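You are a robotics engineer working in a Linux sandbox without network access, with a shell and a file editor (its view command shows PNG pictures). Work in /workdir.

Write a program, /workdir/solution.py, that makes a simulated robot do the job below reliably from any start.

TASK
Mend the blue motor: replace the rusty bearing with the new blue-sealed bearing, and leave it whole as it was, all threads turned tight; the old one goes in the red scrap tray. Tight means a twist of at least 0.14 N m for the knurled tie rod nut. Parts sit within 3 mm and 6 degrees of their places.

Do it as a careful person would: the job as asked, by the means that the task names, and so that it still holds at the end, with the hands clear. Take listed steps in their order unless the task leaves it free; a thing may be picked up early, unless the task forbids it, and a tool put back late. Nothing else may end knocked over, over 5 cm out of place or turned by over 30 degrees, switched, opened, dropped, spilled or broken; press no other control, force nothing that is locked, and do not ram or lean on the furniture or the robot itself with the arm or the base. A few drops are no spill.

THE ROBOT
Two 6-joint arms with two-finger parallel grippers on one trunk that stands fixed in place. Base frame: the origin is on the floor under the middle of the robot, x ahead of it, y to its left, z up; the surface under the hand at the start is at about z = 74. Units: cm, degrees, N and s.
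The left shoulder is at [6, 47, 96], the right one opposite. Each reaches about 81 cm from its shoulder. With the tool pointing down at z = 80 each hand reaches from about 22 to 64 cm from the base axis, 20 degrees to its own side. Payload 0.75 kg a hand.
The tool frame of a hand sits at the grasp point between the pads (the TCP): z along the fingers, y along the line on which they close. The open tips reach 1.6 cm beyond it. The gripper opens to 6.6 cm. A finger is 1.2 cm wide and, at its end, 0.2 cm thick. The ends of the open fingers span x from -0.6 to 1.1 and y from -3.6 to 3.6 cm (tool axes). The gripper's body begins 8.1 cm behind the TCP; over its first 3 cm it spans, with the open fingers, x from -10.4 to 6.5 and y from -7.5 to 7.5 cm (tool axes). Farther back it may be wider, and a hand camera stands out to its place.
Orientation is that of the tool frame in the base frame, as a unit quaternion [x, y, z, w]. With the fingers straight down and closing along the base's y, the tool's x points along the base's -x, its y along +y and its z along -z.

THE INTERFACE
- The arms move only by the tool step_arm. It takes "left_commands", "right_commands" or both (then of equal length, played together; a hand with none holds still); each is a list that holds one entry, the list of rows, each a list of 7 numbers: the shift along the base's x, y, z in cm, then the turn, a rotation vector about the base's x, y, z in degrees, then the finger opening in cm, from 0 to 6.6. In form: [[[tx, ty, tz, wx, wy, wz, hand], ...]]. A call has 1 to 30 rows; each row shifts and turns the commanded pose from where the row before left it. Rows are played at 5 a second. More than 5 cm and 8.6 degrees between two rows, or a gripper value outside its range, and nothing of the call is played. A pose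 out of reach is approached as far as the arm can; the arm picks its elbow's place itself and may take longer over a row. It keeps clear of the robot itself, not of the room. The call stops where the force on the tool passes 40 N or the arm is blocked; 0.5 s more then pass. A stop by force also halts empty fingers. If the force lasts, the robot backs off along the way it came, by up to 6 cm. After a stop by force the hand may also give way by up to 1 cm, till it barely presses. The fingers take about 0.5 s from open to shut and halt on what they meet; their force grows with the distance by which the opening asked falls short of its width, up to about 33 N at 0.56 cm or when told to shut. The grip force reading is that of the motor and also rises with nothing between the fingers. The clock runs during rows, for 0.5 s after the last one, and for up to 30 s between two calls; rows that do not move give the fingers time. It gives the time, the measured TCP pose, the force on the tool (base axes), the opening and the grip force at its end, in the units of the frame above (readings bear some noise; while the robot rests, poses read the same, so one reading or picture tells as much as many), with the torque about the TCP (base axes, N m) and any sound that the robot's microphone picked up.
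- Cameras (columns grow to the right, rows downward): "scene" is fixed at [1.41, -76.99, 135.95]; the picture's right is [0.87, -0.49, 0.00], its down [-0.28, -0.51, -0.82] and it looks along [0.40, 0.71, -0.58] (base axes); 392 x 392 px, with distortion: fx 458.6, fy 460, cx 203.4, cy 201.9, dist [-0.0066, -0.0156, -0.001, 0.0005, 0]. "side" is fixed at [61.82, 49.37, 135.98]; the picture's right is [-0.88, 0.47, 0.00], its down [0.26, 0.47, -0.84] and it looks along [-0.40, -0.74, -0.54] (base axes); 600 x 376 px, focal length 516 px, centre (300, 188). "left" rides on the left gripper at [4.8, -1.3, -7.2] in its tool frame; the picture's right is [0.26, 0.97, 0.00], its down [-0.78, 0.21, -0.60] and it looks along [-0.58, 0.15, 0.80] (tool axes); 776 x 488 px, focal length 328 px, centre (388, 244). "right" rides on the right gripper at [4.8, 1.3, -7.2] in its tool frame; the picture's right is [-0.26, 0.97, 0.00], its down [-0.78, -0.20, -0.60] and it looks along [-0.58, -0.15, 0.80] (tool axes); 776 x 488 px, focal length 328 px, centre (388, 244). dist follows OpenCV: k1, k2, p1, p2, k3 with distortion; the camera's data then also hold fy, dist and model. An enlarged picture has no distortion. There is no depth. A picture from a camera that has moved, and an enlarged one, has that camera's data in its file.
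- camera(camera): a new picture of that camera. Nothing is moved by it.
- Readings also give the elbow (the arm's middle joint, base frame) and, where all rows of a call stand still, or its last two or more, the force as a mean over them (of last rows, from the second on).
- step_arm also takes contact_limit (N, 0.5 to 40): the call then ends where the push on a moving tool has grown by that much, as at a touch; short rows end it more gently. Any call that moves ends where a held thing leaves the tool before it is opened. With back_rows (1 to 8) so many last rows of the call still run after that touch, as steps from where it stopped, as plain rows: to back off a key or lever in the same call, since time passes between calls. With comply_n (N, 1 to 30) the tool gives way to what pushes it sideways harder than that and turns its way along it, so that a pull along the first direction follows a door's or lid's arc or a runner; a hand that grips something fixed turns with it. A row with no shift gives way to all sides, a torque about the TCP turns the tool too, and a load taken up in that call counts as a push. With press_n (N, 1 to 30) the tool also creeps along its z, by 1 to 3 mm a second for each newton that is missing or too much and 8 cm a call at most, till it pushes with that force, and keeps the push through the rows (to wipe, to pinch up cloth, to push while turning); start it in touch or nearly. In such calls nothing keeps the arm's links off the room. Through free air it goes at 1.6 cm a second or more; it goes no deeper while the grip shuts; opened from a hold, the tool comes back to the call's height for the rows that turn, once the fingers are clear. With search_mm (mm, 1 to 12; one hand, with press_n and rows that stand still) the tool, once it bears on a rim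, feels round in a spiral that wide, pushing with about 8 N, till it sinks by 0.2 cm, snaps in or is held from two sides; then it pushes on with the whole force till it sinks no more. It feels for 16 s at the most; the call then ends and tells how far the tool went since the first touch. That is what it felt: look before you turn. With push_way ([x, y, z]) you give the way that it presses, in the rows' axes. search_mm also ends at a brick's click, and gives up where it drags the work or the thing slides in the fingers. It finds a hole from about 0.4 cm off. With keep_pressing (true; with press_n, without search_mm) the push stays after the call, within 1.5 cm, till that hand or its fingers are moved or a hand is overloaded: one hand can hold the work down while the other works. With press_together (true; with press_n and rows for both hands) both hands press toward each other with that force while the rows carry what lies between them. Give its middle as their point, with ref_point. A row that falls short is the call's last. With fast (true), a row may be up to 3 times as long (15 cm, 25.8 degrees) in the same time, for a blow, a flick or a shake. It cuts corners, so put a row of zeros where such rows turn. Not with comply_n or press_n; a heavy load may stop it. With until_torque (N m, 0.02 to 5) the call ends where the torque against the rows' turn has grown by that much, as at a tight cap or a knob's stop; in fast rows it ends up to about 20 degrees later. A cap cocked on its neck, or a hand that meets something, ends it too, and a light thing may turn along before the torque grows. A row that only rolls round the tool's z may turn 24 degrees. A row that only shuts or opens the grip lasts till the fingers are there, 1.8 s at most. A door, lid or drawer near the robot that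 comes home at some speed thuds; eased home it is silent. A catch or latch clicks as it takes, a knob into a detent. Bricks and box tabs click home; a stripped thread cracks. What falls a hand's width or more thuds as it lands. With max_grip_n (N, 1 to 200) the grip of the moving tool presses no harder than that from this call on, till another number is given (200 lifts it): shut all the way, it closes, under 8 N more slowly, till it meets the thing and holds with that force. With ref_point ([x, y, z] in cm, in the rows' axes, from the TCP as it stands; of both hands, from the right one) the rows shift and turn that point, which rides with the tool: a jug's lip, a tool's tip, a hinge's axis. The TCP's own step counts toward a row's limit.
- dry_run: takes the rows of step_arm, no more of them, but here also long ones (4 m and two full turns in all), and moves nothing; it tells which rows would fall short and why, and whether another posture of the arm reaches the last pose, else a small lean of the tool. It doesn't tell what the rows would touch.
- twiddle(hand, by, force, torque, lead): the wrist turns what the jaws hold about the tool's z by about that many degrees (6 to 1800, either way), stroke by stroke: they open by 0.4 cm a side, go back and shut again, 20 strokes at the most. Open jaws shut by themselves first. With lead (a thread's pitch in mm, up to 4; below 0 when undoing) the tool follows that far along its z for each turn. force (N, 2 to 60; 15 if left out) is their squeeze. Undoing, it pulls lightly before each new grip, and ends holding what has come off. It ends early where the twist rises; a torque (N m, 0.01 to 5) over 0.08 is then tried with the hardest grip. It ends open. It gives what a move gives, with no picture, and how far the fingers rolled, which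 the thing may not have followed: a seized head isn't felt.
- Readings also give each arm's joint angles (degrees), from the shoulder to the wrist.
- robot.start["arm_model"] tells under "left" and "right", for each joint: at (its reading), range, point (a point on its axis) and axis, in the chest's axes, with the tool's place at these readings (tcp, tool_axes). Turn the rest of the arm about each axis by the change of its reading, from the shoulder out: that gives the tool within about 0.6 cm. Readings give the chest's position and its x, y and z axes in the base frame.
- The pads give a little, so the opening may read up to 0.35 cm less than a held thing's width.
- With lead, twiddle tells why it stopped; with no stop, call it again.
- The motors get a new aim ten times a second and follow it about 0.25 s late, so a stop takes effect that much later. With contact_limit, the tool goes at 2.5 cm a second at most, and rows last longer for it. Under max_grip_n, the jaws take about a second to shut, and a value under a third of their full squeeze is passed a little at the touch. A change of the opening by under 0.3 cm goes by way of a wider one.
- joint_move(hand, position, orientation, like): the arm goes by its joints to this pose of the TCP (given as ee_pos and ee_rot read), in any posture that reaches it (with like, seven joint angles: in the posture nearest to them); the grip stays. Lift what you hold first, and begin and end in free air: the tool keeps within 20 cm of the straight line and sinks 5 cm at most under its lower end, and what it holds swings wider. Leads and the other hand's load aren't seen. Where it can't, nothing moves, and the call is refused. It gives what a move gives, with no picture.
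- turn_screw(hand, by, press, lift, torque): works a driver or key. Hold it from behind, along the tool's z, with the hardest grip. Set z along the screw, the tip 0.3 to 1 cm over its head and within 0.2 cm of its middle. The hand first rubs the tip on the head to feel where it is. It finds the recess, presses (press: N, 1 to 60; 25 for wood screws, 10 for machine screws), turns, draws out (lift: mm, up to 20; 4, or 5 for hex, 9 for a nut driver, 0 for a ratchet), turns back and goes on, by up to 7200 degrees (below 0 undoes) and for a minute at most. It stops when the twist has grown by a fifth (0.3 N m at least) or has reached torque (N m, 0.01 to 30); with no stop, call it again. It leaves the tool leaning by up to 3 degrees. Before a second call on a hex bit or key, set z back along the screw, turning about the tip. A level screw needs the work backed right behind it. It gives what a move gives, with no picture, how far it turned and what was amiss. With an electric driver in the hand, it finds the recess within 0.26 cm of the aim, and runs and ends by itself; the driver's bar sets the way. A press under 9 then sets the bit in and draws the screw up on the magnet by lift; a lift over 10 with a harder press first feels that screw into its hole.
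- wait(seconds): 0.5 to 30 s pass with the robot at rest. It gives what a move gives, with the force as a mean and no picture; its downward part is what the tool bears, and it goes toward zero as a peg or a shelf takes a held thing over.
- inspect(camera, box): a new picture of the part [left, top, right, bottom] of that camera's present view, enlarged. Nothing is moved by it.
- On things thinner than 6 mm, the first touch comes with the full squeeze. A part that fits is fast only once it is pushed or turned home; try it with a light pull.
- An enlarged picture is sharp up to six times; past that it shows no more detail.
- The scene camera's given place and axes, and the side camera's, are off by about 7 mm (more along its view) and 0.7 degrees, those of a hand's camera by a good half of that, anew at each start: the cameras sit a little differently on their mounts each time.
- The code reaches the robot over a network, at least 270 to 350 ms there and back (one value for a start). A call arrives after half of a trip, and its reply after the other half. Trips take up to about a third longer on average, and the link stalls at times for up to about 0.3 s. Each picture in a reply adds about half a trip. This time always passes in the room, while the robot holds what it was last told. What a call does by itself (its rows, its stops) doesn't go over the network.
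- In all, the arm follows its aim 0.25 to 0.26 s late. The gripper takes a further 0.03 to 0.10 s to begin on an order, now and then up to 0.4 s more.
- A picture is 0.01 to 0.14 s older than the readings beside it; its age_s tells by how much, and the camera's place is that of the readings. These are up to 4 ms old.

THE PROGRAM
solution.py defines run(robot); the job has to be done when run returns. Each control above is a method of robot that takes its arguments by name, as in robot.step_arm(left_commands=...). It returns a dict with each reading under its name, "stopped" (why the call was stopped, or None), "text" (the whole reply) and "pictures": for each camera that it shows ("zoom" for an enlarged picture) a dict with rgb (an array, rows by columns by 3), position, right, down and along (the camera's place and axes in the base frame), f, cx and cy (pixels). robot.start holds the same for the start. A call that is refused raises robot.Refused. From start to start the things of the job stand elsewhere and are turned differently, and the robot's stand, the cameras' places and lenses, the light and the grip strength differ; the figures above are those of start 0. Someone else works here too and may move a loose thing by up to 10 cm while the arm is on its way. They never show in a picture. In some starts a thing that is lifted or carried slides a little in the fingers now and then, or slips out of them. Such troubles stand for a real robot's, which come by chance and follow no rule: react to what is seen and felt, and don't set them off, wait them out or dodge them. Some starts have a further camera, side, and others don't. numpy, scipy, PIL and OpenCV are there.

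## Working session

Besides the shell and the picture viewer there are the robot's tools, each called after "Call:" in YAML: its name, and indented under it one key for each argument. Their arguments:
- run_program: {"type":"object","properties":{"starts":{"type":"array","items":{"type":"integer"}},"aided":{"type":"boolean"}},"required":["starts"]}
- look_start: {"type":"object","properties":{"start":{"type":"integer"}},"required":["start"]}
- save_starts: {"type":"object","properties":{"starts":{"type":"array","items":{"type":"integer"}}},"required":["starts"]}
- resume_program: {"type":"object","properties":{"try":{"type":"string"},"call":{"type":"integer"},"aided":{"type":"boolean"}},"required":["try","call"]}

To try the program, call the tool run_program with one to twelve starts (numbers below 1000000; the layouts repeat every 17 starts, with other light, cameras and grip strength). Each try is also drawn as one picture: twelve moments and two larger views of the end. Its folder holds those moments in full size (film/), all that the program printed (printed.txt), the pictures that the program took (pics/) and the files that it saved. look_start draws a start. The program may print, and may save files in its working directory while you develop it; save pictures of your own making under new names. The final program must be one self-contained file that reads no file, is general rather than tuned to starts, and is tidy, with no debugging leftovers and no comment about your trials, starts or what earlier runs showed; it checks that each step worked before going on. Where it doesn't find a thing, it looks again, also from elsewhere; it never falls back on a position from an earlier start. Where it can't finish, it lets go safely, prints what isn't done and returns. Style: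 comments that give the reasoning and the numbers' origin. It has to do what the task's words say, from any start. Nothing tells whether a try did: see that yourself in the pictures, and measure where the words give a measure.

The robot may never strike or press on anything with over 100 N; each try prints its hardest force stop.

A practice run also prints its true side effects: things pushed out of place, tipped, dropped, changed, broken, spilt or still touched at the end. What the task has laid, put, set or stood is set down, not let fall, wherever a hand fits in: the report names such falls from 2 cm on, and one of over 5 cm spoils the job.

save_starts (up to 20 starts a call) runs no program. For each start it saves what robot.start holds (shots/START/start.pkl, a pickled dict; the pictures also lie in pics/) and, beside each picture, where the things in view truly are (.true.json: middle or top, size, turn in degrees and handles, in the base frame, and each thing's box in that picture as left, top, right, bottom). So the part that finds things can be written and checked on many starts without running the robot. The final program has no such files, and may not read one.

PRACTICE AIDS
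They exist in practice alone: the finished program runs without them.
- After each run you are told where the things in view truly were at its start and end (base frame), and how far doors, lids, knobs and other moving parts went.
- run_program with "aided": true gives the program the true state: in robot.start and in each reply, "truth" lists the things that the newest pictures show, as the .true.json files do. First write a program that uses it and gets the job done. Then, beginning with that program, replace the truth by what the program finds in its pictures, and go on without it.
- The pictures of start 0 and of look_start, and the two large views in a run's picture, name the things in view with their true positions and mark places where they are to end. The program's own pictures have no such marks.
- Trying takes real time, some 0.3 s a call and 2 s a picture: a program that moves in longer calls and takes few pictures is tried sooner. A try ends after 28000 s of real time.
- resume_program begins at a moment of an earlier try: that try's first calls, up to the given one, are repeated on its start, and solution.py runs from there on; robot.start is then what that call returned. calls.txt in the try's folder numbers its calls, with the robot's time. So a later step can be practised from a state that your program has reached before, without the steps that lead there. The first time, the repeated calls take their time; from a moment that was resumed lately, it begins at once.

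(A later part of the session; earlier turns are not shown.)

```bash
cd /workdir && cat src/h_job.py
```

```text
# ==================== The job

# Where the parts sit, measured on the motor: the feet of cowl, fan and shield over the table, those of nuts and
# bearing over the shield's, the tie rods' distance from the shaft. They only tell where to look first.
COWL_FOOT, FAN_FOOT, SHIELD_FOOT, NUT_FOOT, BEARING_FOOT, ROD_RADIUS = 9.6, 12.9, 10.0, 0.6, 0.4, 4.5
TRAY_FLOOR = 0.4

YAWS = np.arange(0.0, 360.0, 15.0)
LEANS = (0.0, 4.0, 8.0, 12.0, 16.0, 20.0, 25.0, 30.0, 36.0, 42.0, -8.0, -16.0)   # a lean outward adds to the reach
MOST_LEAN_AT_MOTOR = 25.0    # with more, a part that meets its seat swings about the pads
LEAN_RANGE = (-38.0, 46.0)   # at the table; with more, the gripper's body or its camera comes down on it
# Places round the motor to search from. A view from 29 cm up, rolled three ways, covers about 25 cm round each.
LOOKOUTS = np.array([(0, 0, 0), (-14, 0, 0), (14, 0, 0), *((x, y, 0) for x in (-12, 12) for y in (-48, -22, 22, 48))])

STROKE = 286.0      # twelve rows of roll, 30 degrees short of the wrist's stops at either end
THREAD = 2150.0     # degrees from tight till the nut is free: six turns
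NUT_PITCH = 0.08    # that of an M5 thread
NUT_REST = 0.45     # how high over its seat a loose nut stands on the end of the thread
NUT_ROLL = 90.0     # for a look at a nut the camera stands to the side of the arm
TIGHT = 0.14        # the task's figure
WRIST_FRICTION = 0.04   # what the twist reads with a nut that runs freely


def pecks(shape):
    """Small shifts round a seat, the nearest first. The shield is also turned, as it must meet both tie rods."""
    shifts = [np.zeros(3), *circle(shape.play, 0.0, 4), *circle(1.2 * shape.play, 0.0, 4) @ turn(UP * 45.0),
              *circle(2.2 * shape.play, 0.0, 7)]
    spins = [0.0, 0.0, 2.0, -2.0, 0.0] if shape is SHIELD else [0.0]
    return [(shift, spins[k % len(spins)]) for k, shift in enumerate(shifts)]


@dataclass
class Upending:
    """One way to take a fallen part and put it down again."""

    drawback: float
    bite: np.ndarray      # where the pads meet it
    rot: np.ndarray       # the tool at taking it
    aligned: np.ndarray   # the tool that would hold it, as it lies, in the way that it settles between the pads
    put: np.ndarray       # the tool at putting it down, but for a turn about the vertical
    stands: bool          # whether it then stands upright
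    pinch: bool = False   # whether it is taken by its thin edge


class Job:
    """The steps of the repair, and the moves and looks that they are made of."""

    def __init__(self, robot):
        self.robot, self.bench = robot, Bench()
        self.hands = [Hand(robot, "left"), Hand(robot, "right")]
        self.worker = None   # the hand nearer to the motor; the other takes what lies beyond its reach
        self.to_do = ([f"remove the {shape.name}" for shape in (COWL, FAN, NUT, NUT, SHIELD)]
                      + [f"scrap the {OLD_BEARING.name}"]
                      + [f"fit the {shape.name}" for shape in (NEW_BEARING, SHIELD, NUT, NUT, FAN, COWL)])

    # ---- moving about

    def rest(self, hand):
        """Move a hand aside, to 30 cm over the table before its own shoulder."""
        if hand.resting:
            return
        tool = hand.upright(hand.chain.shoulder * [0.0, 0.75, 0.0] + [28.0, 0.0, 104.0])
        if self.bench.motor:
            self.travel(hand, tool)
        else:
            hand.jump(tool.place, tool.rot)
        hand.resting = True

    def travel(self, hand, tool, opening=None, within=None):
        """Up as far as need be, across, and down to a pose, with the other hand out of the way."""
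        hanging, radius, length = 1.9, 5.0, 3.0   # the empty fingers: under the TCP, round it, and at the most
        if hand.part:
            hull = hand.part.hull(pose=hand.tool @ hand.grasp.inverse()) - hand.place
            hanging, radius = max(hanging, -hull[:, 2].min()), max(radius, hand.part.shape.radius + 1.0)
            length = max(length, np.linalg.norm(hull, axis=1).max())
        if min(hand.tool.tilt(), tool.tilt()) < 180.0 - MOST_LEAN_AT_MOTOR - 2.0:
            hanging, radius = length, 18.0   # a hand that leans far sweeps low with its body and swings its load
        height = self.bench.clear_height(hand.place, tool.place, hanging, radius, [hand.part])
        if hand.place[2] < height - 0.4:
            hand.go(hand.tool.shifted(UP * (height - hand.place[2])), pace=2.0)
        # The shortest way to a far-off orientation may lead the wrist through its stop, so go by way of upright.
        if hand.tool.rot[:, 2] @ tool.rot[:, 2] < np.cos(np.radians(45.0)):
            hand.go(hand.upright(hand.place, hand.roll(hand.tool)))
        roll = hand.roll(tool) - hand.roll(hand.tool)
        if abs(roll) > 100.0:
            hand.grip(hand.opening, 0, roll, 15.0 if hand.part else 23.9)
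        if tool.place[2] < height - 0.4:
            hand.go(tool.shifted(UP * (height - tool.place[2])), opening=opening)
        hand.go(tool, opening=opening, within=within)

    def other(self, hand):
        return self.hands[hand is self.hands[0]]

    def use(self, hand):
        """Give this hand the room to work."""
        self.rest(self.other(hand))
        return hand

    def nearest_hand(self, place):
        """The worker is preferred by 2 cm, which saves a change of hands."""
        return min(self.hands, key=lambda hand: hand.distance(place) - (hand is self.worker) * 2.0)

    # ---- planning

    def effort(self, hand, part, tool, at_seat):
        """What speaks against holding a part with the tool in this pose; infinite where it can't be done."""
        bench, shape, table = self.bench, part.shape, self.bench.motor.place[2]
        if at_seat and shape is NUT:   # nothing stands round a nut that the rolling fingers could meet
            return abs(hand.roll(tool) - NUT_ROLL) / 30.0
        # The hand must also reach high enough over this place to carry the part over the shaft.
        top = table + SHAFT_TOP + 2.0 + shape.tip + 1.6
        stretches = hand.stretch(tool), hand.stretch(tool.shifted(UP * (top - tool.place[2])))
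        if max(stretches) > EASY_REACH or min(stretches) < LEAST_REACH:
            return np.inf
        bend, roll = hand.wrist_angles(tool)
        if abs(roll) > 140.0 or not 12.0 < bend < 115.0:   # the stops are at 175 and 126; at 0 the wrist is singular
            return np.inf
        on_top = at_seat or tool.place[2] > table + SHIELD_FOOT and norm((tool.place - bench.motor.place)[:2]) < 8.0
        bodies = bench.bodies([part, bench.tray], not on_top)
        if on_top and not at_seat:   # it has fallen onto the motor: keep off the shield's boss and the shaft
            bodies += [(bench.motor.place, 2.1, table + 12.0), (bench.motor.place, 0.6, table + SHAFT_TOP)]
        body, fingers = tool.at(BODY), tool.at(finger_points(part.opening()))
        gap = min(bench.gap(np.vstack([fingers, body]), bodies), body[:, 2].min() - table - 0.8)
        # The bodies are drawn generously, so they may be grazed; 2 cm of room or more costs nothing.
        return np.inf if gap < -0.3 else (roll / 90.0) ** 2 + 2.0 * max(0.0, 2.0 - gap) ** 2

    def plan(self, hand, part, goal=None, to_motor=False, pose=None):
        """The best (effort, hand, grasp) that also lets the hand put the part at a goal. Upright is best."""
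        shape, seated, pose = part.shape, not pose and part.seated(), pose or part.pose
        best = (np.inf, hand, shape.grasp(hand.azimuth(pose.place) - heading(pose.rot[:, 0]), 0.0))
        for lean in LEANS:
            if abs(lean) / 5.0 > best[0]:
                continue
            if (seated or to_motor) and abs(lean) > (0.0 if shape is NUT else MOST_LEAN_AT_MOTOR):
                continue
            grasps = [shape.grasp(yaw, lean) for yaw in YAWS]
            efforts = abs(lean) / 5.0 + np.array([self.effort(hand, part, pose @ grasp, seated) for grasp in grasps])
            if goal and efforts.min() < best[0]:
                there = np.array([self.effort(hand, part, goal @ grasp, to_motor) for grasp in grasps])
                efforts += np.min([np.roll(there, -int(spin / 15.0)) + extra
                                   for spin, extra in self.spins(shape, to_motor)], axis=0)
            if efforts.min() < best[0]:
                best = (efforts.min(), hand, grasps[np.argmin(efforts)])
        return best

    @staticmethod
    def spins(shape, on_motor):
        """The turns that a part may be put down with, each with what speaks against it."""
        if on_motor and shape.period:   # its other symmetric turns look the same, but it is best left as it was
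            return [(spin, 6.0 * (spin != 0)) for spin in np.arange(0.0, 360.0, shape.period)]
        return [(spin, 0.0) for spin in YAWS]

    def best_turn(self, hand, goal, on_motor, next_grasps=()):
        """The effort of putting the held part at a goal, and that goal, turned as suits the hand best."""
        turns = []
        for spin, extra in self.spins(hand.part.shape, on_motor):
            now, *later = (self.effort(hand, hand.part, goal.spun(spin) @ grasp, on_motor)
                           for grasp in (hand.grasp, *next_grasps))
            turns.append((extra + now + np.minimum(later, 30.0).sum(), goal.spun(spin)))   # later grasps are a wish
        return min(turns, key=lambda pair: pair[0])

    def free_spot(self, hand, taker, goal=None, to_motor=False, next_grasps=()):
        """A bare place on the table for the held part, from which the taker can fetch it and put it at a goal."""
        bench, part = self.bench, hand.part
        room = max(part.shape.radius, 4.5) + 2.5   # the open fingers need 4.5 cm round them
        other = self.other(hand)
        fallen = [each.pose.place for each in bench.parts if each.fallen and each.pose and each is not part]

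        def drawback(place):
            # Near the motor is best, but 18 cm keep the gripper's body off it. A part may be moved by 10 cm, and
            # should then still lie clear of the platform. An upright tool works well 31 to 52 cm from its shoulder.
            crowding = sum(max(0.0, room + radius - norm((place - foot)[:2]))
                           for foot, radius, _ in bench.bodies([part]))
            crowding += sum(max(0.0, 18.0 - norm(place - each)) for each in (bench.motor.place, *fallen))
            crowding += max(0.0, PLATFORM_EDGE + 10.0 - place[0])
            far = sum(max(0.0, each.distance(place) - 52.0) for each in (hand, taker))
            near = max(0.0, 31.0 - hand.distance(place))
            # Leave the ground that both hands reach for parts that pass from one to the other.
            in_the_way = max(0.0, 72.0 - other.distance(place)) * (taker is hand)
            return norm(place - bench.motor.place) + 6.0 * crowding + 1.5 * (far + near) + in_the_way

        best = (np.inf, None)
        for place in sorted(grid(bench.motor.place, [32, 36, 0], 2.0), key=drawback)[:500]:
            if drawback(place) > best[0]:
                break
            if bench.bare(place, part.shape.radius + 1.5):
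                effort, pose = self.best_turn(hand, Pose(place), False, next_grasps)
                if taker is not hand and effort + drawback(place) < best[0]:
                    effort += self.plan(taker, part, goal, to_motor, pose)[0]
                if effort + drawback(place) < best[0]:
                    best = (effort + drawback(place), pose)
        if not best[1]:
            raise Trouble(f"there is no room for the {part.shape.name}")
        return best[1]

    # ---- looking

    def fixed_views(self):
        """New pictures from the fixed cameras that there are."""
        return [View(self.robot.camera(camera=name)["pictures"][name])
                for name in ("scene", "side") if name in self.robot.start["pictures"]]

    def overviews(self, hand, place):
        """Pictures all round, from high over a place or as near it as the hand gets."""
        outward = (place - hand.chain.shoulder) * [1.0, 1.0, 0.0]
        place = place * [1.0, 1.0, 0.0] + outward * (np.clip(norm(outward), 32.0, 50.0) / norm(outward) - 1.0)
        for roll in (0.0, 120.0, -120.0):
            self.travel(self.use(hand), hand.upright(place + UP * 103.0, roll), opening=6.6)
            yield hand.view()

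    def examine(self, hand, part, reach, spin_doubt=180.0):
        """Measure a resting part within reach of where it is thought to be, and level the hand by it."""
        if part.fallen:
            return self.examine_fallen(hand, part, reach)
        if part.shape in BEARINGS and part.seated() and reach > 1.0:   # it hardly stands out against the windings
            seat = self.bearing_seat(hand, part.pose)
            if not seat:
                return False
            part.pose, reach = seat, 0.3
        shape, view = part.shape, hand.view(part.hull(reach))
        if hand.part:
            view.cover(hand.part.hull(0.3, hand.tool @ hand.grasp.inverse()))
        shaft = [(0.6, 0.0, self.bench.motor.place[2] + SHAFT_TOP - part.pose.place[2])]
        solids = shaft if part.on_motor and shape in (SHIELD, *BEARINGS) else []
        found = spot([view], shape, grid(part.pose.place, [reach, reach, 0.0], scan_step(shape))).place
        # The outline gives the line of sight better than the depth along it; the fit starts from several places.
        ray = (found - view.place) / norm(found - view.place)
        places = [part.pose.place, found, found + 0.8 * ray, found - 0.8 * ray, *found + circle(0.45, 0.0, 4)]
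        levels = 0.0 if solids and shape.radius < 2.0 else shape.levels   # the shaft hides too much of a bearing
        doubt = np.hypot(hand.slant(hand.place)[1], 1.0) if levels else 0.5
        pose = best_fit(fit_shape(view, shape, Pose(place, part.pose.rot), doubt, spin_doubt, solids)
                        for place in places)
        if pose.quality < SEEN or pose.tilt() > 2.0 * doubt + 1.5:
            return False
        part.pose = hand.level(pose, levels)
        return True

    def examine_fallen(self, hand, part, reach):
        """Measure a part that may lie any way round."""
        shape, step = part.shape, scan_step(part.shape)
        middle, depth = shape.middle(part.pose), 2.0 if part.on_motor else 0.5
        view = hand.view(middle + grid(0.0, np.ones(3), 1.0) * (shape.radius + np.array([reach, reach, depth])))
        twins = [twin for twin in self.bench.parts if twin.shape is shape and twin is not part and twin.pose]
        for twin in twins:   # one nut must not be taken for the other
            view.cover(twin.hull(0.5))
        middle = middle - shape.rise(part.pose.tilt())
        if shape.radius < 2.0:   # a small part is first spotted as if upright, which narrows the costly search
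            foot = UP * shape.height / 2
            middle, reach = spot([view], shape, grid(middle - foot, [reach, reach, 0.0], step)).place + foot, 1.0
        if shape is NUT:
            rounds = [(LEANING_TILTS + NUT_TILTS[1:], 10.0) if part.on_motor else (NUT_TILTS, 2.0)]
< truncated lines 252-506 >
...rt.pose.place)[:2]) > [6.0, 5.0]):
            raise Trouble("it doesn't lie in the tray")

    def insert(self, hand):
        """Lower the held part onto its seat, feeling round for the way in where it stands on something."""
        part, shape = hand.part, hand.part.shape
        goal = self.best_turn(hand, part.seat, True)[1]
        rest = NUT_REST if shape is NUT else 0.0
        self.travel(hand, (goal @ hand.grasp).shifted(UP * (shape.entry + 1.0)))
        if not part.hand:   # this hand hasn't measured the seat, and the other hand's figures are up to 1 cm off
            goal = self.bearing_seat(hand, goal)
            if not goal:
                raise Trouble("the open motor isn't seen")
            part.seat = goal
        for shift, spin in pecks(shape):
            self.measure_hold(hand)
            tool = goal.shifted(shift).spun(spin) @ hand.grasp
            if 180.0 - tool.tilt() > MOST_LEAN_AT_MOTOR + 5.0:
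                raise Trouble("it has swung too far in the fingers")
            hand.go(tool.shifted(UP * min(hand.place[2] - tool.place[2], shape.entry + 1.0)), within=0.4 * shape.play)
            clicks = hand.clicks
            height = self.sink(hand, tool, rest - 0.3, 0.3 if shape is NUT else 0.45)
            for push in (8.0, 16.0, 24.0):   # a catch needs a few N; the fingers slide at about 18
                if shape.clicks and height < 1.0 and hand.clicks == clicks:
                    hand.go(tool.shifted(-0.1 * UP), push=-push * UP, rest=2)
            # The part may have slid up in the fingers, so its own height decides, not the tool's.
            pose = self.measure_hold(hand)
            if pose.place[2] - goal.place[2] < rest + 0.3 and pose.tilt() < 5.0:
                return pose
            hand.go(hand.tool.shifted(UP * 1.2), pace=0.6)
        raise Trouble(f"the {shape.name} doesn't go on")

    def fit(self, part):
        """Put a part on the motor, and see that it sits there within the task's 3 mm and 6 degrees."""
        hand = part.hand
        part.started = part.started and self.approach(hand, part, self.plan(hand, part)[2])
        if not part.started:
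            hand = self.fetch(part, [part.hand] if part.hand else self.hands, part.seat, True)
            part.pose, part.on_motor = self.insert(hand), True
        if part.shape is NUT:
            self.screw_on(hand, part)
        self.release(hand, part, part.pose)
        if not self.examine(hand, part, 0.8, 8.0):
            raise Trouble(f"the {part.shape.name} isn't seen on the motor")
        # A part that is down on its seat is centred by it, so the height tells; the sideways reading is rougher.
        miss = part.seat.inverse() @ part.pose
        if norm(miss.place[:2]) > 0.6 or abs(miss.place[2]) > 0.3:
            raise Trouble(f"the {part.shape.name} is {norm(miss.place):.2f} cm off its seat")
        if part.shape.period and abs(wrap(heading(miss.rot[:, 0]), part.shape.period)) > 5.0:
            raise Trouble(f"the {part.shape.name} is turned on its seat")

    # ---- nuts

    def stroke(self, hand, nut, way, angle, **options):
        """Open, roll back, centre the fingers on the nut, shut, and turn it anticlockwise (way 1) or clockwise."""
        # The rolled tool's axis wanders by some millimetres, so the fingers are centred anew for each stroke.
        # The count errs toward tight: a stroke that is cut short counts when tightening, not when undoing.
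        hand.part, roll = None, -way * STROKE / 2
        hand.grip(nut.opening() - 0.1, 2, roll - hand.roll(hand.tool))
        nut.pose = nut.seat.shifted(UP * np.clip(NUT_PITCH * nut.undone / 360.0, 0.0, NUT_REST))
        hand.go(Pose(nut.pose.place) @ NUT.grasp(hand.azimuth(nut.pose.place) + roll, 0.0), within=0.15)
        nut.undone += min(0.0, way * angle)
        hand.grip(0.0, 4, way * angle, **options)
        if not hand.holds(nut):
            raise Trouble("the fingers lost the nut")
        nut.undone += max(0.0, way * angle)

    def unscrew(self, hand, nut):
        """Turn the nut off the whole thread and keep hold of it."""
        self.stroke(hand, nut, 1, STROKE)
        while nut.undone < THREAD + 100.0:
            self.stroke(hand, nut, 1, STROKE)
        hand.part, hand.grasp = nut, Pose(nut.pose.place).inverse() @ hand.tool
        nut.pose = Pose(nut.pose.place)

    def screw_on(self, hand, nut):
        """Long strokes while the seat is sure to be far, then short steps till the twist is there.

        A long stroke on a seated nut would make the fingers walk off it. The twist counts only when it comes in a
        fresh grip, after a first rise, since a nut that is gripped off centre can make the reading rise as well.
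        """
        if not nut.started:
            nut.undone, nut.started, nut.free = THREAD, True, False
        while nut.undone > STROKE + 100.0:   # lightly gripped, and at first pressed down so that the thread takes
            self.stroke(hand, nut, -1, STROKE, push=-6.0 * UP * (nut.undone > THREAD - 2 * STROKE), squeeze=12.0)
        seated = False
        for _ in range(9):
            self.stroke(hand, nut, -1, 0.0)
            for _ in range(11):   # the wrist's travel in one grip
                hand.spin(-14.0 if seated else -23.9)
                nut.undone = max(0.0, nut.undone - 23.9)
                if hand.torque[2] > TIGHT - 0.02:
                    break
            if seated and hand.torque[2] >= TIGHT + WRIST_FRICTION and hand.holds(nut):
                return
            seated = hand.torque[2] > TIGHT - 0.02
        nut.started = False
        raise Trouble("the nut doesn't get tight")

    # ---- parts that have fallen over

    def locate(self, part):
        """See to it that a part's place is known, and that it can be taken from above."""
        for _ in range(10):
            part.pinched = False
            if not part.pose:
                self.search(part)
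            if part.pose.tilt() < (ASKEW if part.shape is NUT else UPSET) or not part.shape.body:
                return
            self.upend(part)
        raise Trouble(f"the {part.shape.name} can't be stood up")

    @staticmethod
    def bites(part, yaw, lean):
        """Where, in its own frame, the pads can take a fallen nut or cowl: by its head, its wall or its knob."""
        if part.shape is NUT:
            return [1.5 * UP]
        if abs(lean) > 180.0 - UPSET:
            return [leaning(yaw, 0.0) @ [0.0, side * 6.0, -1.6] for side in (-1, 1)]
        return [COWL.grasp(yaw, lean).at(PAD)] * bool(abs(lean) < UPSET)

    def tipping_grasps(self, part):
        """Ways to tip a nut or the cowl up by leaning the hand the other way.

        That turns it by some 90 degrees at the most. So it is put upright if it can be, else on its side, else on
        its head. Let go within about 25 degrees of upright, a nut stands up; half of that is used.
        """
        axis = part.pose.rot[:, 2]
        frame = Pose(part.pose.place, turn(UP * heading(axis)) @ turn([0.0, part.pose.tilt(), 0.0]))
        for lean in np.arange(-180.0, 180.0, 3.0):
            for stage, (tilt, leeway) in enumerate(((0.0, 13.0), (80.0, 32.0), (180.0, 0.0))):
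                wanted = lean - np.copysign(tilt, lean)
                put_lean = np.clip(wanted, *LEAN_RANGE)
                if abs(wanted - put_lean) <= leeway:
                    break
            for yaw in YAWS:
                rot = frame.rot @ leaning(yaw, lean)
                if rot[2, 2] < -0.62 and abs(rot[2, 1]) < 0.55:   # from above, with both fingers about as high
                    drawback = 20.0 * (stage + abs(rot[2, 1])) + abs(wanted - put_lean) / 3.0 + abs(put_lean) / 30.0
                    drawback += 2.0 * part.shape.radius * (rot[2, 0] > 0)   # from above, the camera sees half of it
                    for bite in self.bites(part, yaw, lean):
                        yield Upending(drawback, frame.at(bite), rot, rot, leaning(0.0, put_lean), stage == 0,
                                       part.shape is COWL and abs(lean) > UPSET)
        if part.shape is NUT and abs(axis[2]) < 0.5:   # with no room beside it, take it by its ends into the open
            for rot in (leaning(heading(axis) + side, lean) for side in (-90.0, 90.0) for lean in range(-48, 49, 6)):
                yield Upending(26.0, NUT.middle(part.pose), rot, rot, DOWN, False)

    @staticmethod
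    def rolling_grasps(part):
        """Ways to turn the fan or the shield over by pinching its edge and rolling the wrist.

        The gripper's body keeps the tool 30 degrees or more off the level. The disc rests on its narrow hub, so it
        tips into line with the pads as they shut. It is put down on its far edge, and settles from there.
        """
        radius, _, thickness = part.shape.body[0]
        for yaw, side, skew in product(YAWS, (-1, 1), range(-40, 41, 5)):
            frame = part.pose.spun(yaw)
            rot, aligned = (frame.rot @ turn([side * lean, 0.0, 0.0]) @ DOWN for lean in (90.0 + skew, 90.0))
            if rot[2, 2] < -0.5:
                bite = frame.at([0.0, -side * (radius - 0.9), thickness / 2])
                yield Upending(abs(skew) / 3.0, bite, rot, aligned, turn([side * 62.0, 0.0, 0.0]) @ DOWN, True, True)

    def upend(self, part):
        """Take a part that has fallen over, and put it down upright, or nearer to that."""
        shape, floor, plans = part.shape, part.shape.lowest(part.pose), []
        for way in self.rolling_grasps(part) if shape in (FAN, SHIELD) else self.tipping_grasps(part):
            tool, part.pinched = Pose(way.bite - way.rot @ PAD, way.rot), way.pinch
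            tool = tool.shifted(UP * max(0.0, floor + 0.2 - tool.at(finger_points(part.opening() - 0.6))[:, 2].min()))
            plans += [(way.drawback + self.effort(hand, part, tool, False) + (180.0 - tool.tilt()) / 30.0,
                       hand, part.pose.inverse() @ tool, way) for hand in self.hands]
        effort, hand, grasp, way = min(plans + [(np.inf, None, None, None)], key=lambda plan: plan[0])
        if effort == np.inf:
            return self.make_room(part)
        # How it will lie on the table, in a frame under its middle; the grasp is restated for that frame.
        lie = Pose(np.zeros(3), way.put @ way.aligned.T @ part.pose.rot)
        lie = lie.shifted(-np.r_[shape.middle(lie)[:2], shape.lowest(lie)])
        part.pinched = way.pinch
        if not self.approach(hand, part, grasp):
            return
        self.close(hand, part, grasp)
        self.lift(hand)
        hand.grasp = Pose(lie.at(grasp.at(PAD)) - way.put @ PAD, way.put)
        next_grasps = [] if way.stands else [shape.grasp(heading(-lie.rot[:, 2]), LEAN_RANGE[1])]
        self.set_down(hand, self.free_spot(hand, hand, next_grasps=next_grasps))
        part.pose, part.fallen = part.pose @ (Pose(np.zeros(3)) if way.stands else lie), True
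        if not self.examine(hand, part, shape.stray()):
            self.search(part)

    # ---- the job

    def let_go(self, hand):
        """After a mishap: set down what the hand still holds, or open it, and get clear."""
        part = hand.part
        if part and not hand.holds(part):   # it has slipped out, so it is to be sought under the hand
            part.last, part.pose = Pose(hand.place, part.pose.rot), None
        elif part and norm(hand.place - (part.pose @ hand.grasp).place) > 1.0:
            self.set_down(hand, self.free_spot(hand, hand))   # one that hasn't come off its place is left there
            part.on_motor, part.fallen = False, True
        hand.part = None
        hand.grip(hand.opening or min(6.6, hand.width + 1.2))
        hand.go(hand.tool.shifted(UP * max(4.0, 99.0 - hand.place[2])), pace=1.5)

    def persist(self, step, part):
        """Do a step, and begin it anew where something goes wrong."""
        name = f"{step.__name__} the {part.shape.name}"
        for attempt in range(6):
            try:
                for hand in self.hands:
                    if attempt and not hand.resting:
                        self.let_go(hand)
                step(part)
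                self.to_do.remove(name)
                return
            except (Trouble, self.robot.Refused) as trouble:
                print(f"Trying to {name}: {trouble}")
        raise Trouble(f"can't {name}")

    def look_at_shield(self, hand, shield):
        """Measure the shield, whose turn tells where the nuts are. It also levels the hand, which a nut can't."""
        for _ in range(3):
            self.travel(self.use(hand), shield.pose @ self.plan(hand, shield)[2] @ Pose([0.0, 0.0, -8.0]), 6.6)
            if self.examine(hand, shield, 2.5):
                return
        raise Trouble("the end shield isn't seen")

    def work(self):
        """The whole repair."""
        bench = self.bench
        cowl = self.survey()
        cowl.hand = self.worker
        self.persist(self.remove, cowl)
        bench.motor = Pose(cowl.seat.place - UP * COWL_FOOT)
        fan = self.add(FAN, bench.motor.shifted(UP * FAN_FOOT))
        fan.hand = self.worker
        self.persist(self.remove, fan)
        shield = self.add(SHIELD, bench.motor.shifted(UP * SHIELD_FOOT))
        self.look_at_shield(self.worker, shield)
        nuts = [self.add(NUT, shield.pose @ Pose([x, 0.0, NUT_FOOT])) for x in (-ROD_RADIUS, ROD_RADIUS)]
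        nuts.sort(key=lambda nut: self.worker.distance(nut.pose.place))
        for nut in nuts:
            nut.hand = self.nearest_hand(nut.pose.place)
            if nut.hand is not self.worker:
                self.look_at_shield(nut.hand, shield)
            self.persist(self.remove, nut)
        shield.hand = self.worker
        self.persist(self.remove, shield)
        old = self.add(OLD_BEARING, shield.seat.shifted(UP * BEARING_FOOT))
        try:
            self.persist(self.scrap, old)
        except Trouble:
            if old.pose and old.on_motor:   # otherwise it is out of the way, and the motor can still be made whole
                raise
            self.withdraw()
        bench.new.seat = shield.seat.shifted(UP * BEARING_FOOT)
        for part in (bench.new, shield, *reversed(nuts), fan, cowl):
            self.persist(self.fit, part)

    def withdraw(self):
        """Leave both hands empty and clear of the work."""
        for hand in self.hands * 3:   # up to three attempts for each
            try:
                if not hand.resting:
                    self.let_go(hand)
                    self.rest(hand)
            except (Trouble, self.robot.Refused) as trouble:
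                print(f"Trying to withdraw the {hand.side} hand: {trouble}")


def run(robot):
    job = Job(robot)
    try:
        job.work()
    except Exception as trouble:   # whatever went wrong, the hands are still to let go safely
        print(f"Giving up: {trouble}")
    job.withdraw()
    print(f"Not done: {', '.join(job.to_do)}." if job.to_do else "The motor is mended.")
```

```bash
cd /workdir && sed -n 250,510p src/h_job.py
```

```text
        if shape is NUT:
            rounds = [(LEANING_TILTS + NUT_TILTS[1:], 10.0) if part.on_motor else (NUT_TILTS, 2.0)]
        else:   # an upright part fits its bare body too, so that is tried last
            rounds = [(LEANING_TILTS, 10.0)] + [(UPSET_TILTS, 6.0)] * bool(shape.body and not part.on_motor)
        middles = grid(middle, [reach, reach, depth], step)
        pose = best_fit(fit_fallen(view, shape, middles, tilts, doubt) for tilts, doubt in rounds)
        needed = SURE + 0.07 * (shape is not NUT and pose.tilt() > UPSET)   # other round things fit a bare body
        if pose.quality < needed or any(norm(pose.place - twin.pose.place) < 1.5 for twin in twins):
            return False
        part.pose = pose.spun_toward(part.pose, shape.period * (pose.tilt() < UPSET))
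        return True

    def bearing_seat(self, hand, guess):
        """The bearing's place on the shaft, from the ring of copper windings round it."""
        stator = Part(STATOR, guess)
        return stator.pose if self.examine(hand, stator, 2.5) else None

    def sighting(self, part, views):
        """Where a part that lies on the table shows in these pictures."""
        shape = part.shape
        # All of the table that a hand reaches; beyond 55 cm from the camera, a nut is too few pixels wide.
        places = grid(np.array([48.0, 0.0, self.bench.motor.place[2]]), [30.0, 85.0, 0.0], scan_step(shape))
        places = places[np.linalg.norm((places - views[-1].place)[:, :2], axis=1) < 55.0]
        pose = spot([self.bench.mask(view, part) for view in views], shape, places)
        return pose if pose.quality > 0.45 else None   # a whole outline in one picture scores about 1

    def recognise(self, hand, view, part, last):
        """Try the likely places of a lost part: its seat, elsewhere on the motor, where it shows on the table."""
        motor, seen = self.bench.motor.place, self.sighting(part, [view])
        if part.shape is TRAY:
            part.pose = seen
            return bool(seen)
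        guesses = [(Pose(seen.place, last.upright().rot), False, True, part.shape.stray())] if seen else []
        if part.seat and norm((hand.place - motor)[:2]) < 16.0:
            top = Pose([*motor[:2], part.seat.place[2]], last.upright().rot)
            guesses = [(part.seat, True, False, 1.5), (top, True, True, 6.0)] + guesses
        for guess, on_motor, fallen, reach in guesses:
            trial = copy(part)
            trial.pose, trial.on_motor, trial.fallen = guess, on_motor, fallen
            if self.examine(hand, trial, reach) and trial.pose.quality > SURE:
                part.pose, part.on_motor, part.fallen = trial.pose, on_motor, fallen
                return True
        return False

    def search(self, part):
        """Look for a part that has fallen or been moved: round where it was last, then all over the bench."""
        last = part.last = part.pose or part.last or self.bench.motor
        part.pose, part.started = None, False
        lookouts = sorted(self.bench.motor.place + LOOKOUTS, key=lambda place: norm(place - last.place))
        for place in [last.place, *lookouts]:
            hand = self.nearest_hand(place)
            if any(self.recognise(hand, view, part, last) for view in self.overviews(hand, place)):
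                return
        raise Trouble(f"the {part.shape.name} is nowhere to be seen")

    def survey(self):
        """Find the motor, the leaflet, the tray and the new bearing. Gives the cowl."""
        bench = self.bench
        for hand in self.hands:
            self.rest(hand)
            if hand.camera.quality < 0.8:   # something dark lay behind the fingers in the first picture
                picture = self.robot.camera(camera=hand.side)["pictures"][hand.side]
                hand.camera = max(hand.camera, find_camera(picture, hand.stated_camera, hand.width),
                                  key=lambda pose: pose.quality)
        fixed = self.fixed_views()
        views = fixed + [View(picture) for picture in self.robot.start["pictures"].values()]
        # The motor is sought wherever the hands reach, then measured closely by its cowl.
        bench.motor = spot(views, MOTOR, grid(np.array([42.0, 0.0, TABLE]), [22.0, 40.0, 0.0], 1.0))
        hand = self.worker = min(self.hands, key=lambda hand: hand.distance(bench.motor.place + [0.0, 4.0, 0.0]))
        cowl = self.add(COWL, bench.motor.shifted(UP * COWL_FOOT))
        for shift in (np.zeros(3), *circle(7.0, 0.0, 4)):
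            cowl.pose = bench.motor.shifted(shift + UP * COWL_FOOT)
            self.travel(hand, cowl.pose @ self.plan(hand, cowl)[2] @ Pose([2.0, 0.0, -10.0]))
            if self.examine(hand, cowl, 9.0):
                break
        else:
            raise Trouble("the motor is nowhere to be seen")
        bench.motor = Pose(cowl.pose.place - UP * COWL_FOOT)
        bench.views = fixed + list(self.overviews(hand, bench.motor.place))
        other = self.other(hand)   # it looks at the cowl too, which levels it
        bench.views.append(next(self.overviews(other, bench.motor.place)))
        self.examine(other, copy(cowl), 4.0)
        leaflet = spot(bench.views, LEAFLET, grid(bench.motor.place + [26.0, 0.0, 0.0], [18.0, 45.0, 0.0], 1.2))
        bench.leaflet = leaflet if leaflet.quality > 0.5 else None
        for part in (bench.tray, bench.new):
            part.pose = self.sighting(part, bench.views)
            if not part.pose:
                self.search(part)
        return cowl

    def add(self, shape, pose):
        """Note a part that has come to light on the motor."""
        part = Part(shape, pose, on_motor=True)
        self.bench.parts.append(part)
        return part

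    # ---- taking and putting

    def approach(self, hand, part, grasp):
        """Bring the open fingers round a part. False if it isn't as it was thought to be.

        It is measured from some way off and again from just above, since it may be moved in between. A part that
        lies far from its planned pose needs a new plan.
        """
        shape, planned = part.shape, part.pose
        opening, hover = part.opening(), shape.height - shape.tip + 0.9
        self.travel(self.use(hand), planned @ grasp @ Pose([0.0, 0.0, -5.0 - shape.radius / 2]), opening)
        if not self.examine(hand, part, 1.5 if part.on_motor else 4.0):
            self.search(part)
            return False
        if norm(part.pose.place - planned.place) > 2.5 or norm(turn_vector(planned.rot.T @ part.pose.rot)) > 15.0:
            return False
        if part.fallen and part.pose.tilt() < ASKEW:   # two looks agree that it has come to stand upright
            part.pose, part.fallen = part.pose.upright(), False
        hand.go(part.pose @ grasp @ Pose([0.0, 0.0, -hover]), within=0.2)
        seen = part.pose
        if not self.examine(hand, part, 0.8, 8.0):
            return False
        if norm(part.pose.place - seen.place) > 0.6 or norm(turn_vector(seen.rot.T @ part.pose.rot)) > 10.0:
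            return False
        if part.on_motor and not part.seat:
            part.seat = part.pose
        hand.go(part.pose @ grasp, within=0.15, pace=1.0)
        return True

    def close(self, hand, part, grasp):
        """Shut the fingers, and check by their opening that they hold the part."""
        hand.grip(0.0, 4)
        if not hand.holds(part):
            raise Trouble(f"the fingers shut to {hand.width:.1f} cm, not on the {part.shape.name}")
        hand.part, hand.grasp = part, grasp

    def fetch(self, part, hands, goal=None, to_motor=False):
        """Lift a part with one of these hands so that it can put it at a goal, if need be by way of the table."""
        for _ in range(10):
            self.locate(part)
            takers = [part.hand] if part.on_motor and part.hand else self.hands
            plans = [self.plan(hand, part, goal, to_motor) for hand in takers if hand in hands]
            effort, hand, grasp = min(plans + [(np.inf, None, None)], key=lambda plan: plan[0])
            direct = effort < np.inf
            if not direct:
                effort, hand, grasp = min((self.plan(hand, part) for hand in takers), key=lambda plan: plan[0])
            if effort == np.inf:
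                self.make_room(part)
                continue
            if not self.approach(hand, part, grasp):
                continue
            if part.shape is NUT and part.seated() and not part.free:
                part.free = True
                self.unscrew(hand, part)
            else:
                part.free = False   # should a nut not come along, it is unscrewed at the next attempt
                self.close(hand, part, grasp)
            self.lift(hand)
            if direct:
                return hand
            taker = min(hands, key=lambda hand: hand.distance(goal.place))
            self.set_down(hand, self.free_spot(hand, taker, goal, to_motor))
        raise Trouble(f"the {part.shape.name} could not be taken")

    def make_room(self, part):
        """No hand gets at a part: put the nearest larger one on the table somewhere else."""
        gaps = {each: norm(each.pose.place - part.pose.place) - each.shape.radius for each in self.bench.parts
                if each.pose and not each.on_motor and part.shape.radius < each.shape.radius < TRAY.radius}
        neighbour = min(gaps, key=gaps.get, default=None)
        if not neighbour or gaps[neighbour] > 9.0:
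            raise Trouble(f"no hand gets at the {part.shape.name}")
        part.fallen = True
        hand = self.fetch(neighbour, self.hands)
        self.set_down(hand, self.free_spot(hand, hand))

    def lift(self, hand):
        """Slowly draw the held part off the table, or along its axis off the motor."""
        part = hand.part
        way = UP if part.shape is NUT or not part.on_motor else part.pose.rot[:, 2]
        tool = (part.pose @ hand.grasp).shifted(way * (part.shape.entry + 0.8 if part.on_motor else 1.5))
        hand.go(tool, pace=0.7)
        if hand.place[2] < tool.place[2] - 1.2:
            raise Trouble(f"the {part.shape.name} didn't come along")
        part.on_motor, part.fallen, part.free = False, False, True

    def sink(self, hand, tool, lowest, step):
        """Lower the tool in steps toward a height over this pose till something holds it up. Gives its height."""
        # The joints' friction reads as up to 4.5 N, so a touch shows mainly in that the soft arm stays behind its aim.
        height = hand.place[2] - tool.place[2]
        for aim in np.linspace(height, lowest, max(1, int(np.ceil((height - lowest) / step))) + 1)[1:]:
            hand.go(tool.shifted(UP * aim), pace=0.5)
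            height = hand.place[2] - tool.place[2]
            if height > aim + 0.25 and hand.force[2] > 4.5 or height > aim + 0.7:
                break
        return height

    def release(self, hand, part, pose):
        """Open the fingers and draw them back till they are just clear of the part."""
        hand.grip(part.opening())
        part.pose, hand.part = pose, None
        hand.go(hand.tool @ Pose(-UP * (part.shape.height - part.shape.tip + 1.2)), pace=1.2)

    def set_down(self, hand, goal):
        """Lower the held part till it stands, then let go. Its height is in doubt by up to 1.3 cm either way."""
        tool = goal @ hand.grasp
        self.travel(hand, tool.shifted(UP * 1.3), within=0.3)
        self.release(hand, hand.part, goal.shifted(UP * self.sink(hand, tool, -1.3, 0.35)))

    def measure_hold(self, hand):
        """See how the part sits in the fingers; it may have slid down or swung about the pads."""
        part, held = hand.part, hand.grasp.inverse()
        view = hand.view(part.hull(0.6, hand.tool @ held))
        pivot = Pose([part.shape.bite, 0.0, 1.1])
        guesses = (hand.tool @ pivot @ Pose([0.0, 0.0, slide], turn([0.0, swing, 0.0])) @ pivot.inverse() @ held
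                   for swing in (0.0, 5.0, -5.0, 11.0, -11.0, 18.0, -18.0, 27.0, -27.0) for slide in (0.0, 0.4, 0.8))
        best = best_fit(fit_shape(view, part.shape, guess, 3.0, 10.0) for guess in guesses)
        if best.quality < SEEN:
            raise Trouble(f"the {part.shape.name} isn't seen in the fingers")
        hand.grasp = best.inverse() @ hand.tool
        return best

    def remove(self, part):
        """Take a part off the motor, set it on the table and see that it lies there."""
        self.locate(part)
        if part.on_motor:
            hand = self.fetch(part, [part.hand])
            self.set_down(hand, self.free_spot(hand, hand))
            if not self.examine(hand, part, 1.5, 20.0):
                self.search(part)
                self.remove(part)

    def look_at_tray(self, hand):
        """Find the tray under the hand. False if it isn't where it was thought to be."""
        tray = self.bench.tray
        planned = tray.pose.place
        seen = spot([hand.view()], TRAY, grid(planned, [14.0, 14.0, 0.0], 0.4))   # it may have been moved by 10 cm
        if seen.quality > 0.35:   # partly in view: enough to go and look from there
            tray.pose = seen
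        return seen.quality > 0.5 and norm(seen.place - planned) < 3.0

    def scrap(self, part):
        """Set a part down in the middle of the tray, and see that it lies within its walls."""
        tray = self.bench.tray
        self.locate(tray)
        hand = self.fetch(part, self.hands, tray.pose.shifted(UP * TRAY_FLOOR))
        for _ in range(4):
            effort, goal = self.best_turn(hand, tray.pose.shifted(UP * TRAY_FLOOR), False)
            if effort == np.inf:
                raise Trouble("this hand doesn't get at the scrap tray")
            lookout = goal @ hand.grasp @ Pose([-2.0, 0.0, -12.0])
            self.travel(hand, lookout)
            if self.look_at_tray(hand):
                break
        else:
            tray.last, tray.pose = tray.pose, None
            raise Trouble("the scrap tray isn't where it was")
        self.set_down(hand, self.best_turn(hand, tray.pose.shifted(UP * TRAY_FLOOR), False)[1])
        self.examine(hand, part, 1.0)
        hand.go(lookout)
        self.look_at_tray(hand)
        if np.any(np.abs(tray.pose.inverse().at(part.pose.place)[:2]) > [6.0, 5.0]):
            raise Trouble("it doesn't lie in the tray")

    def insert(self, hand):
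        """Lower the held part onto its seat, feeling round for the way in where it stands on something."""
```

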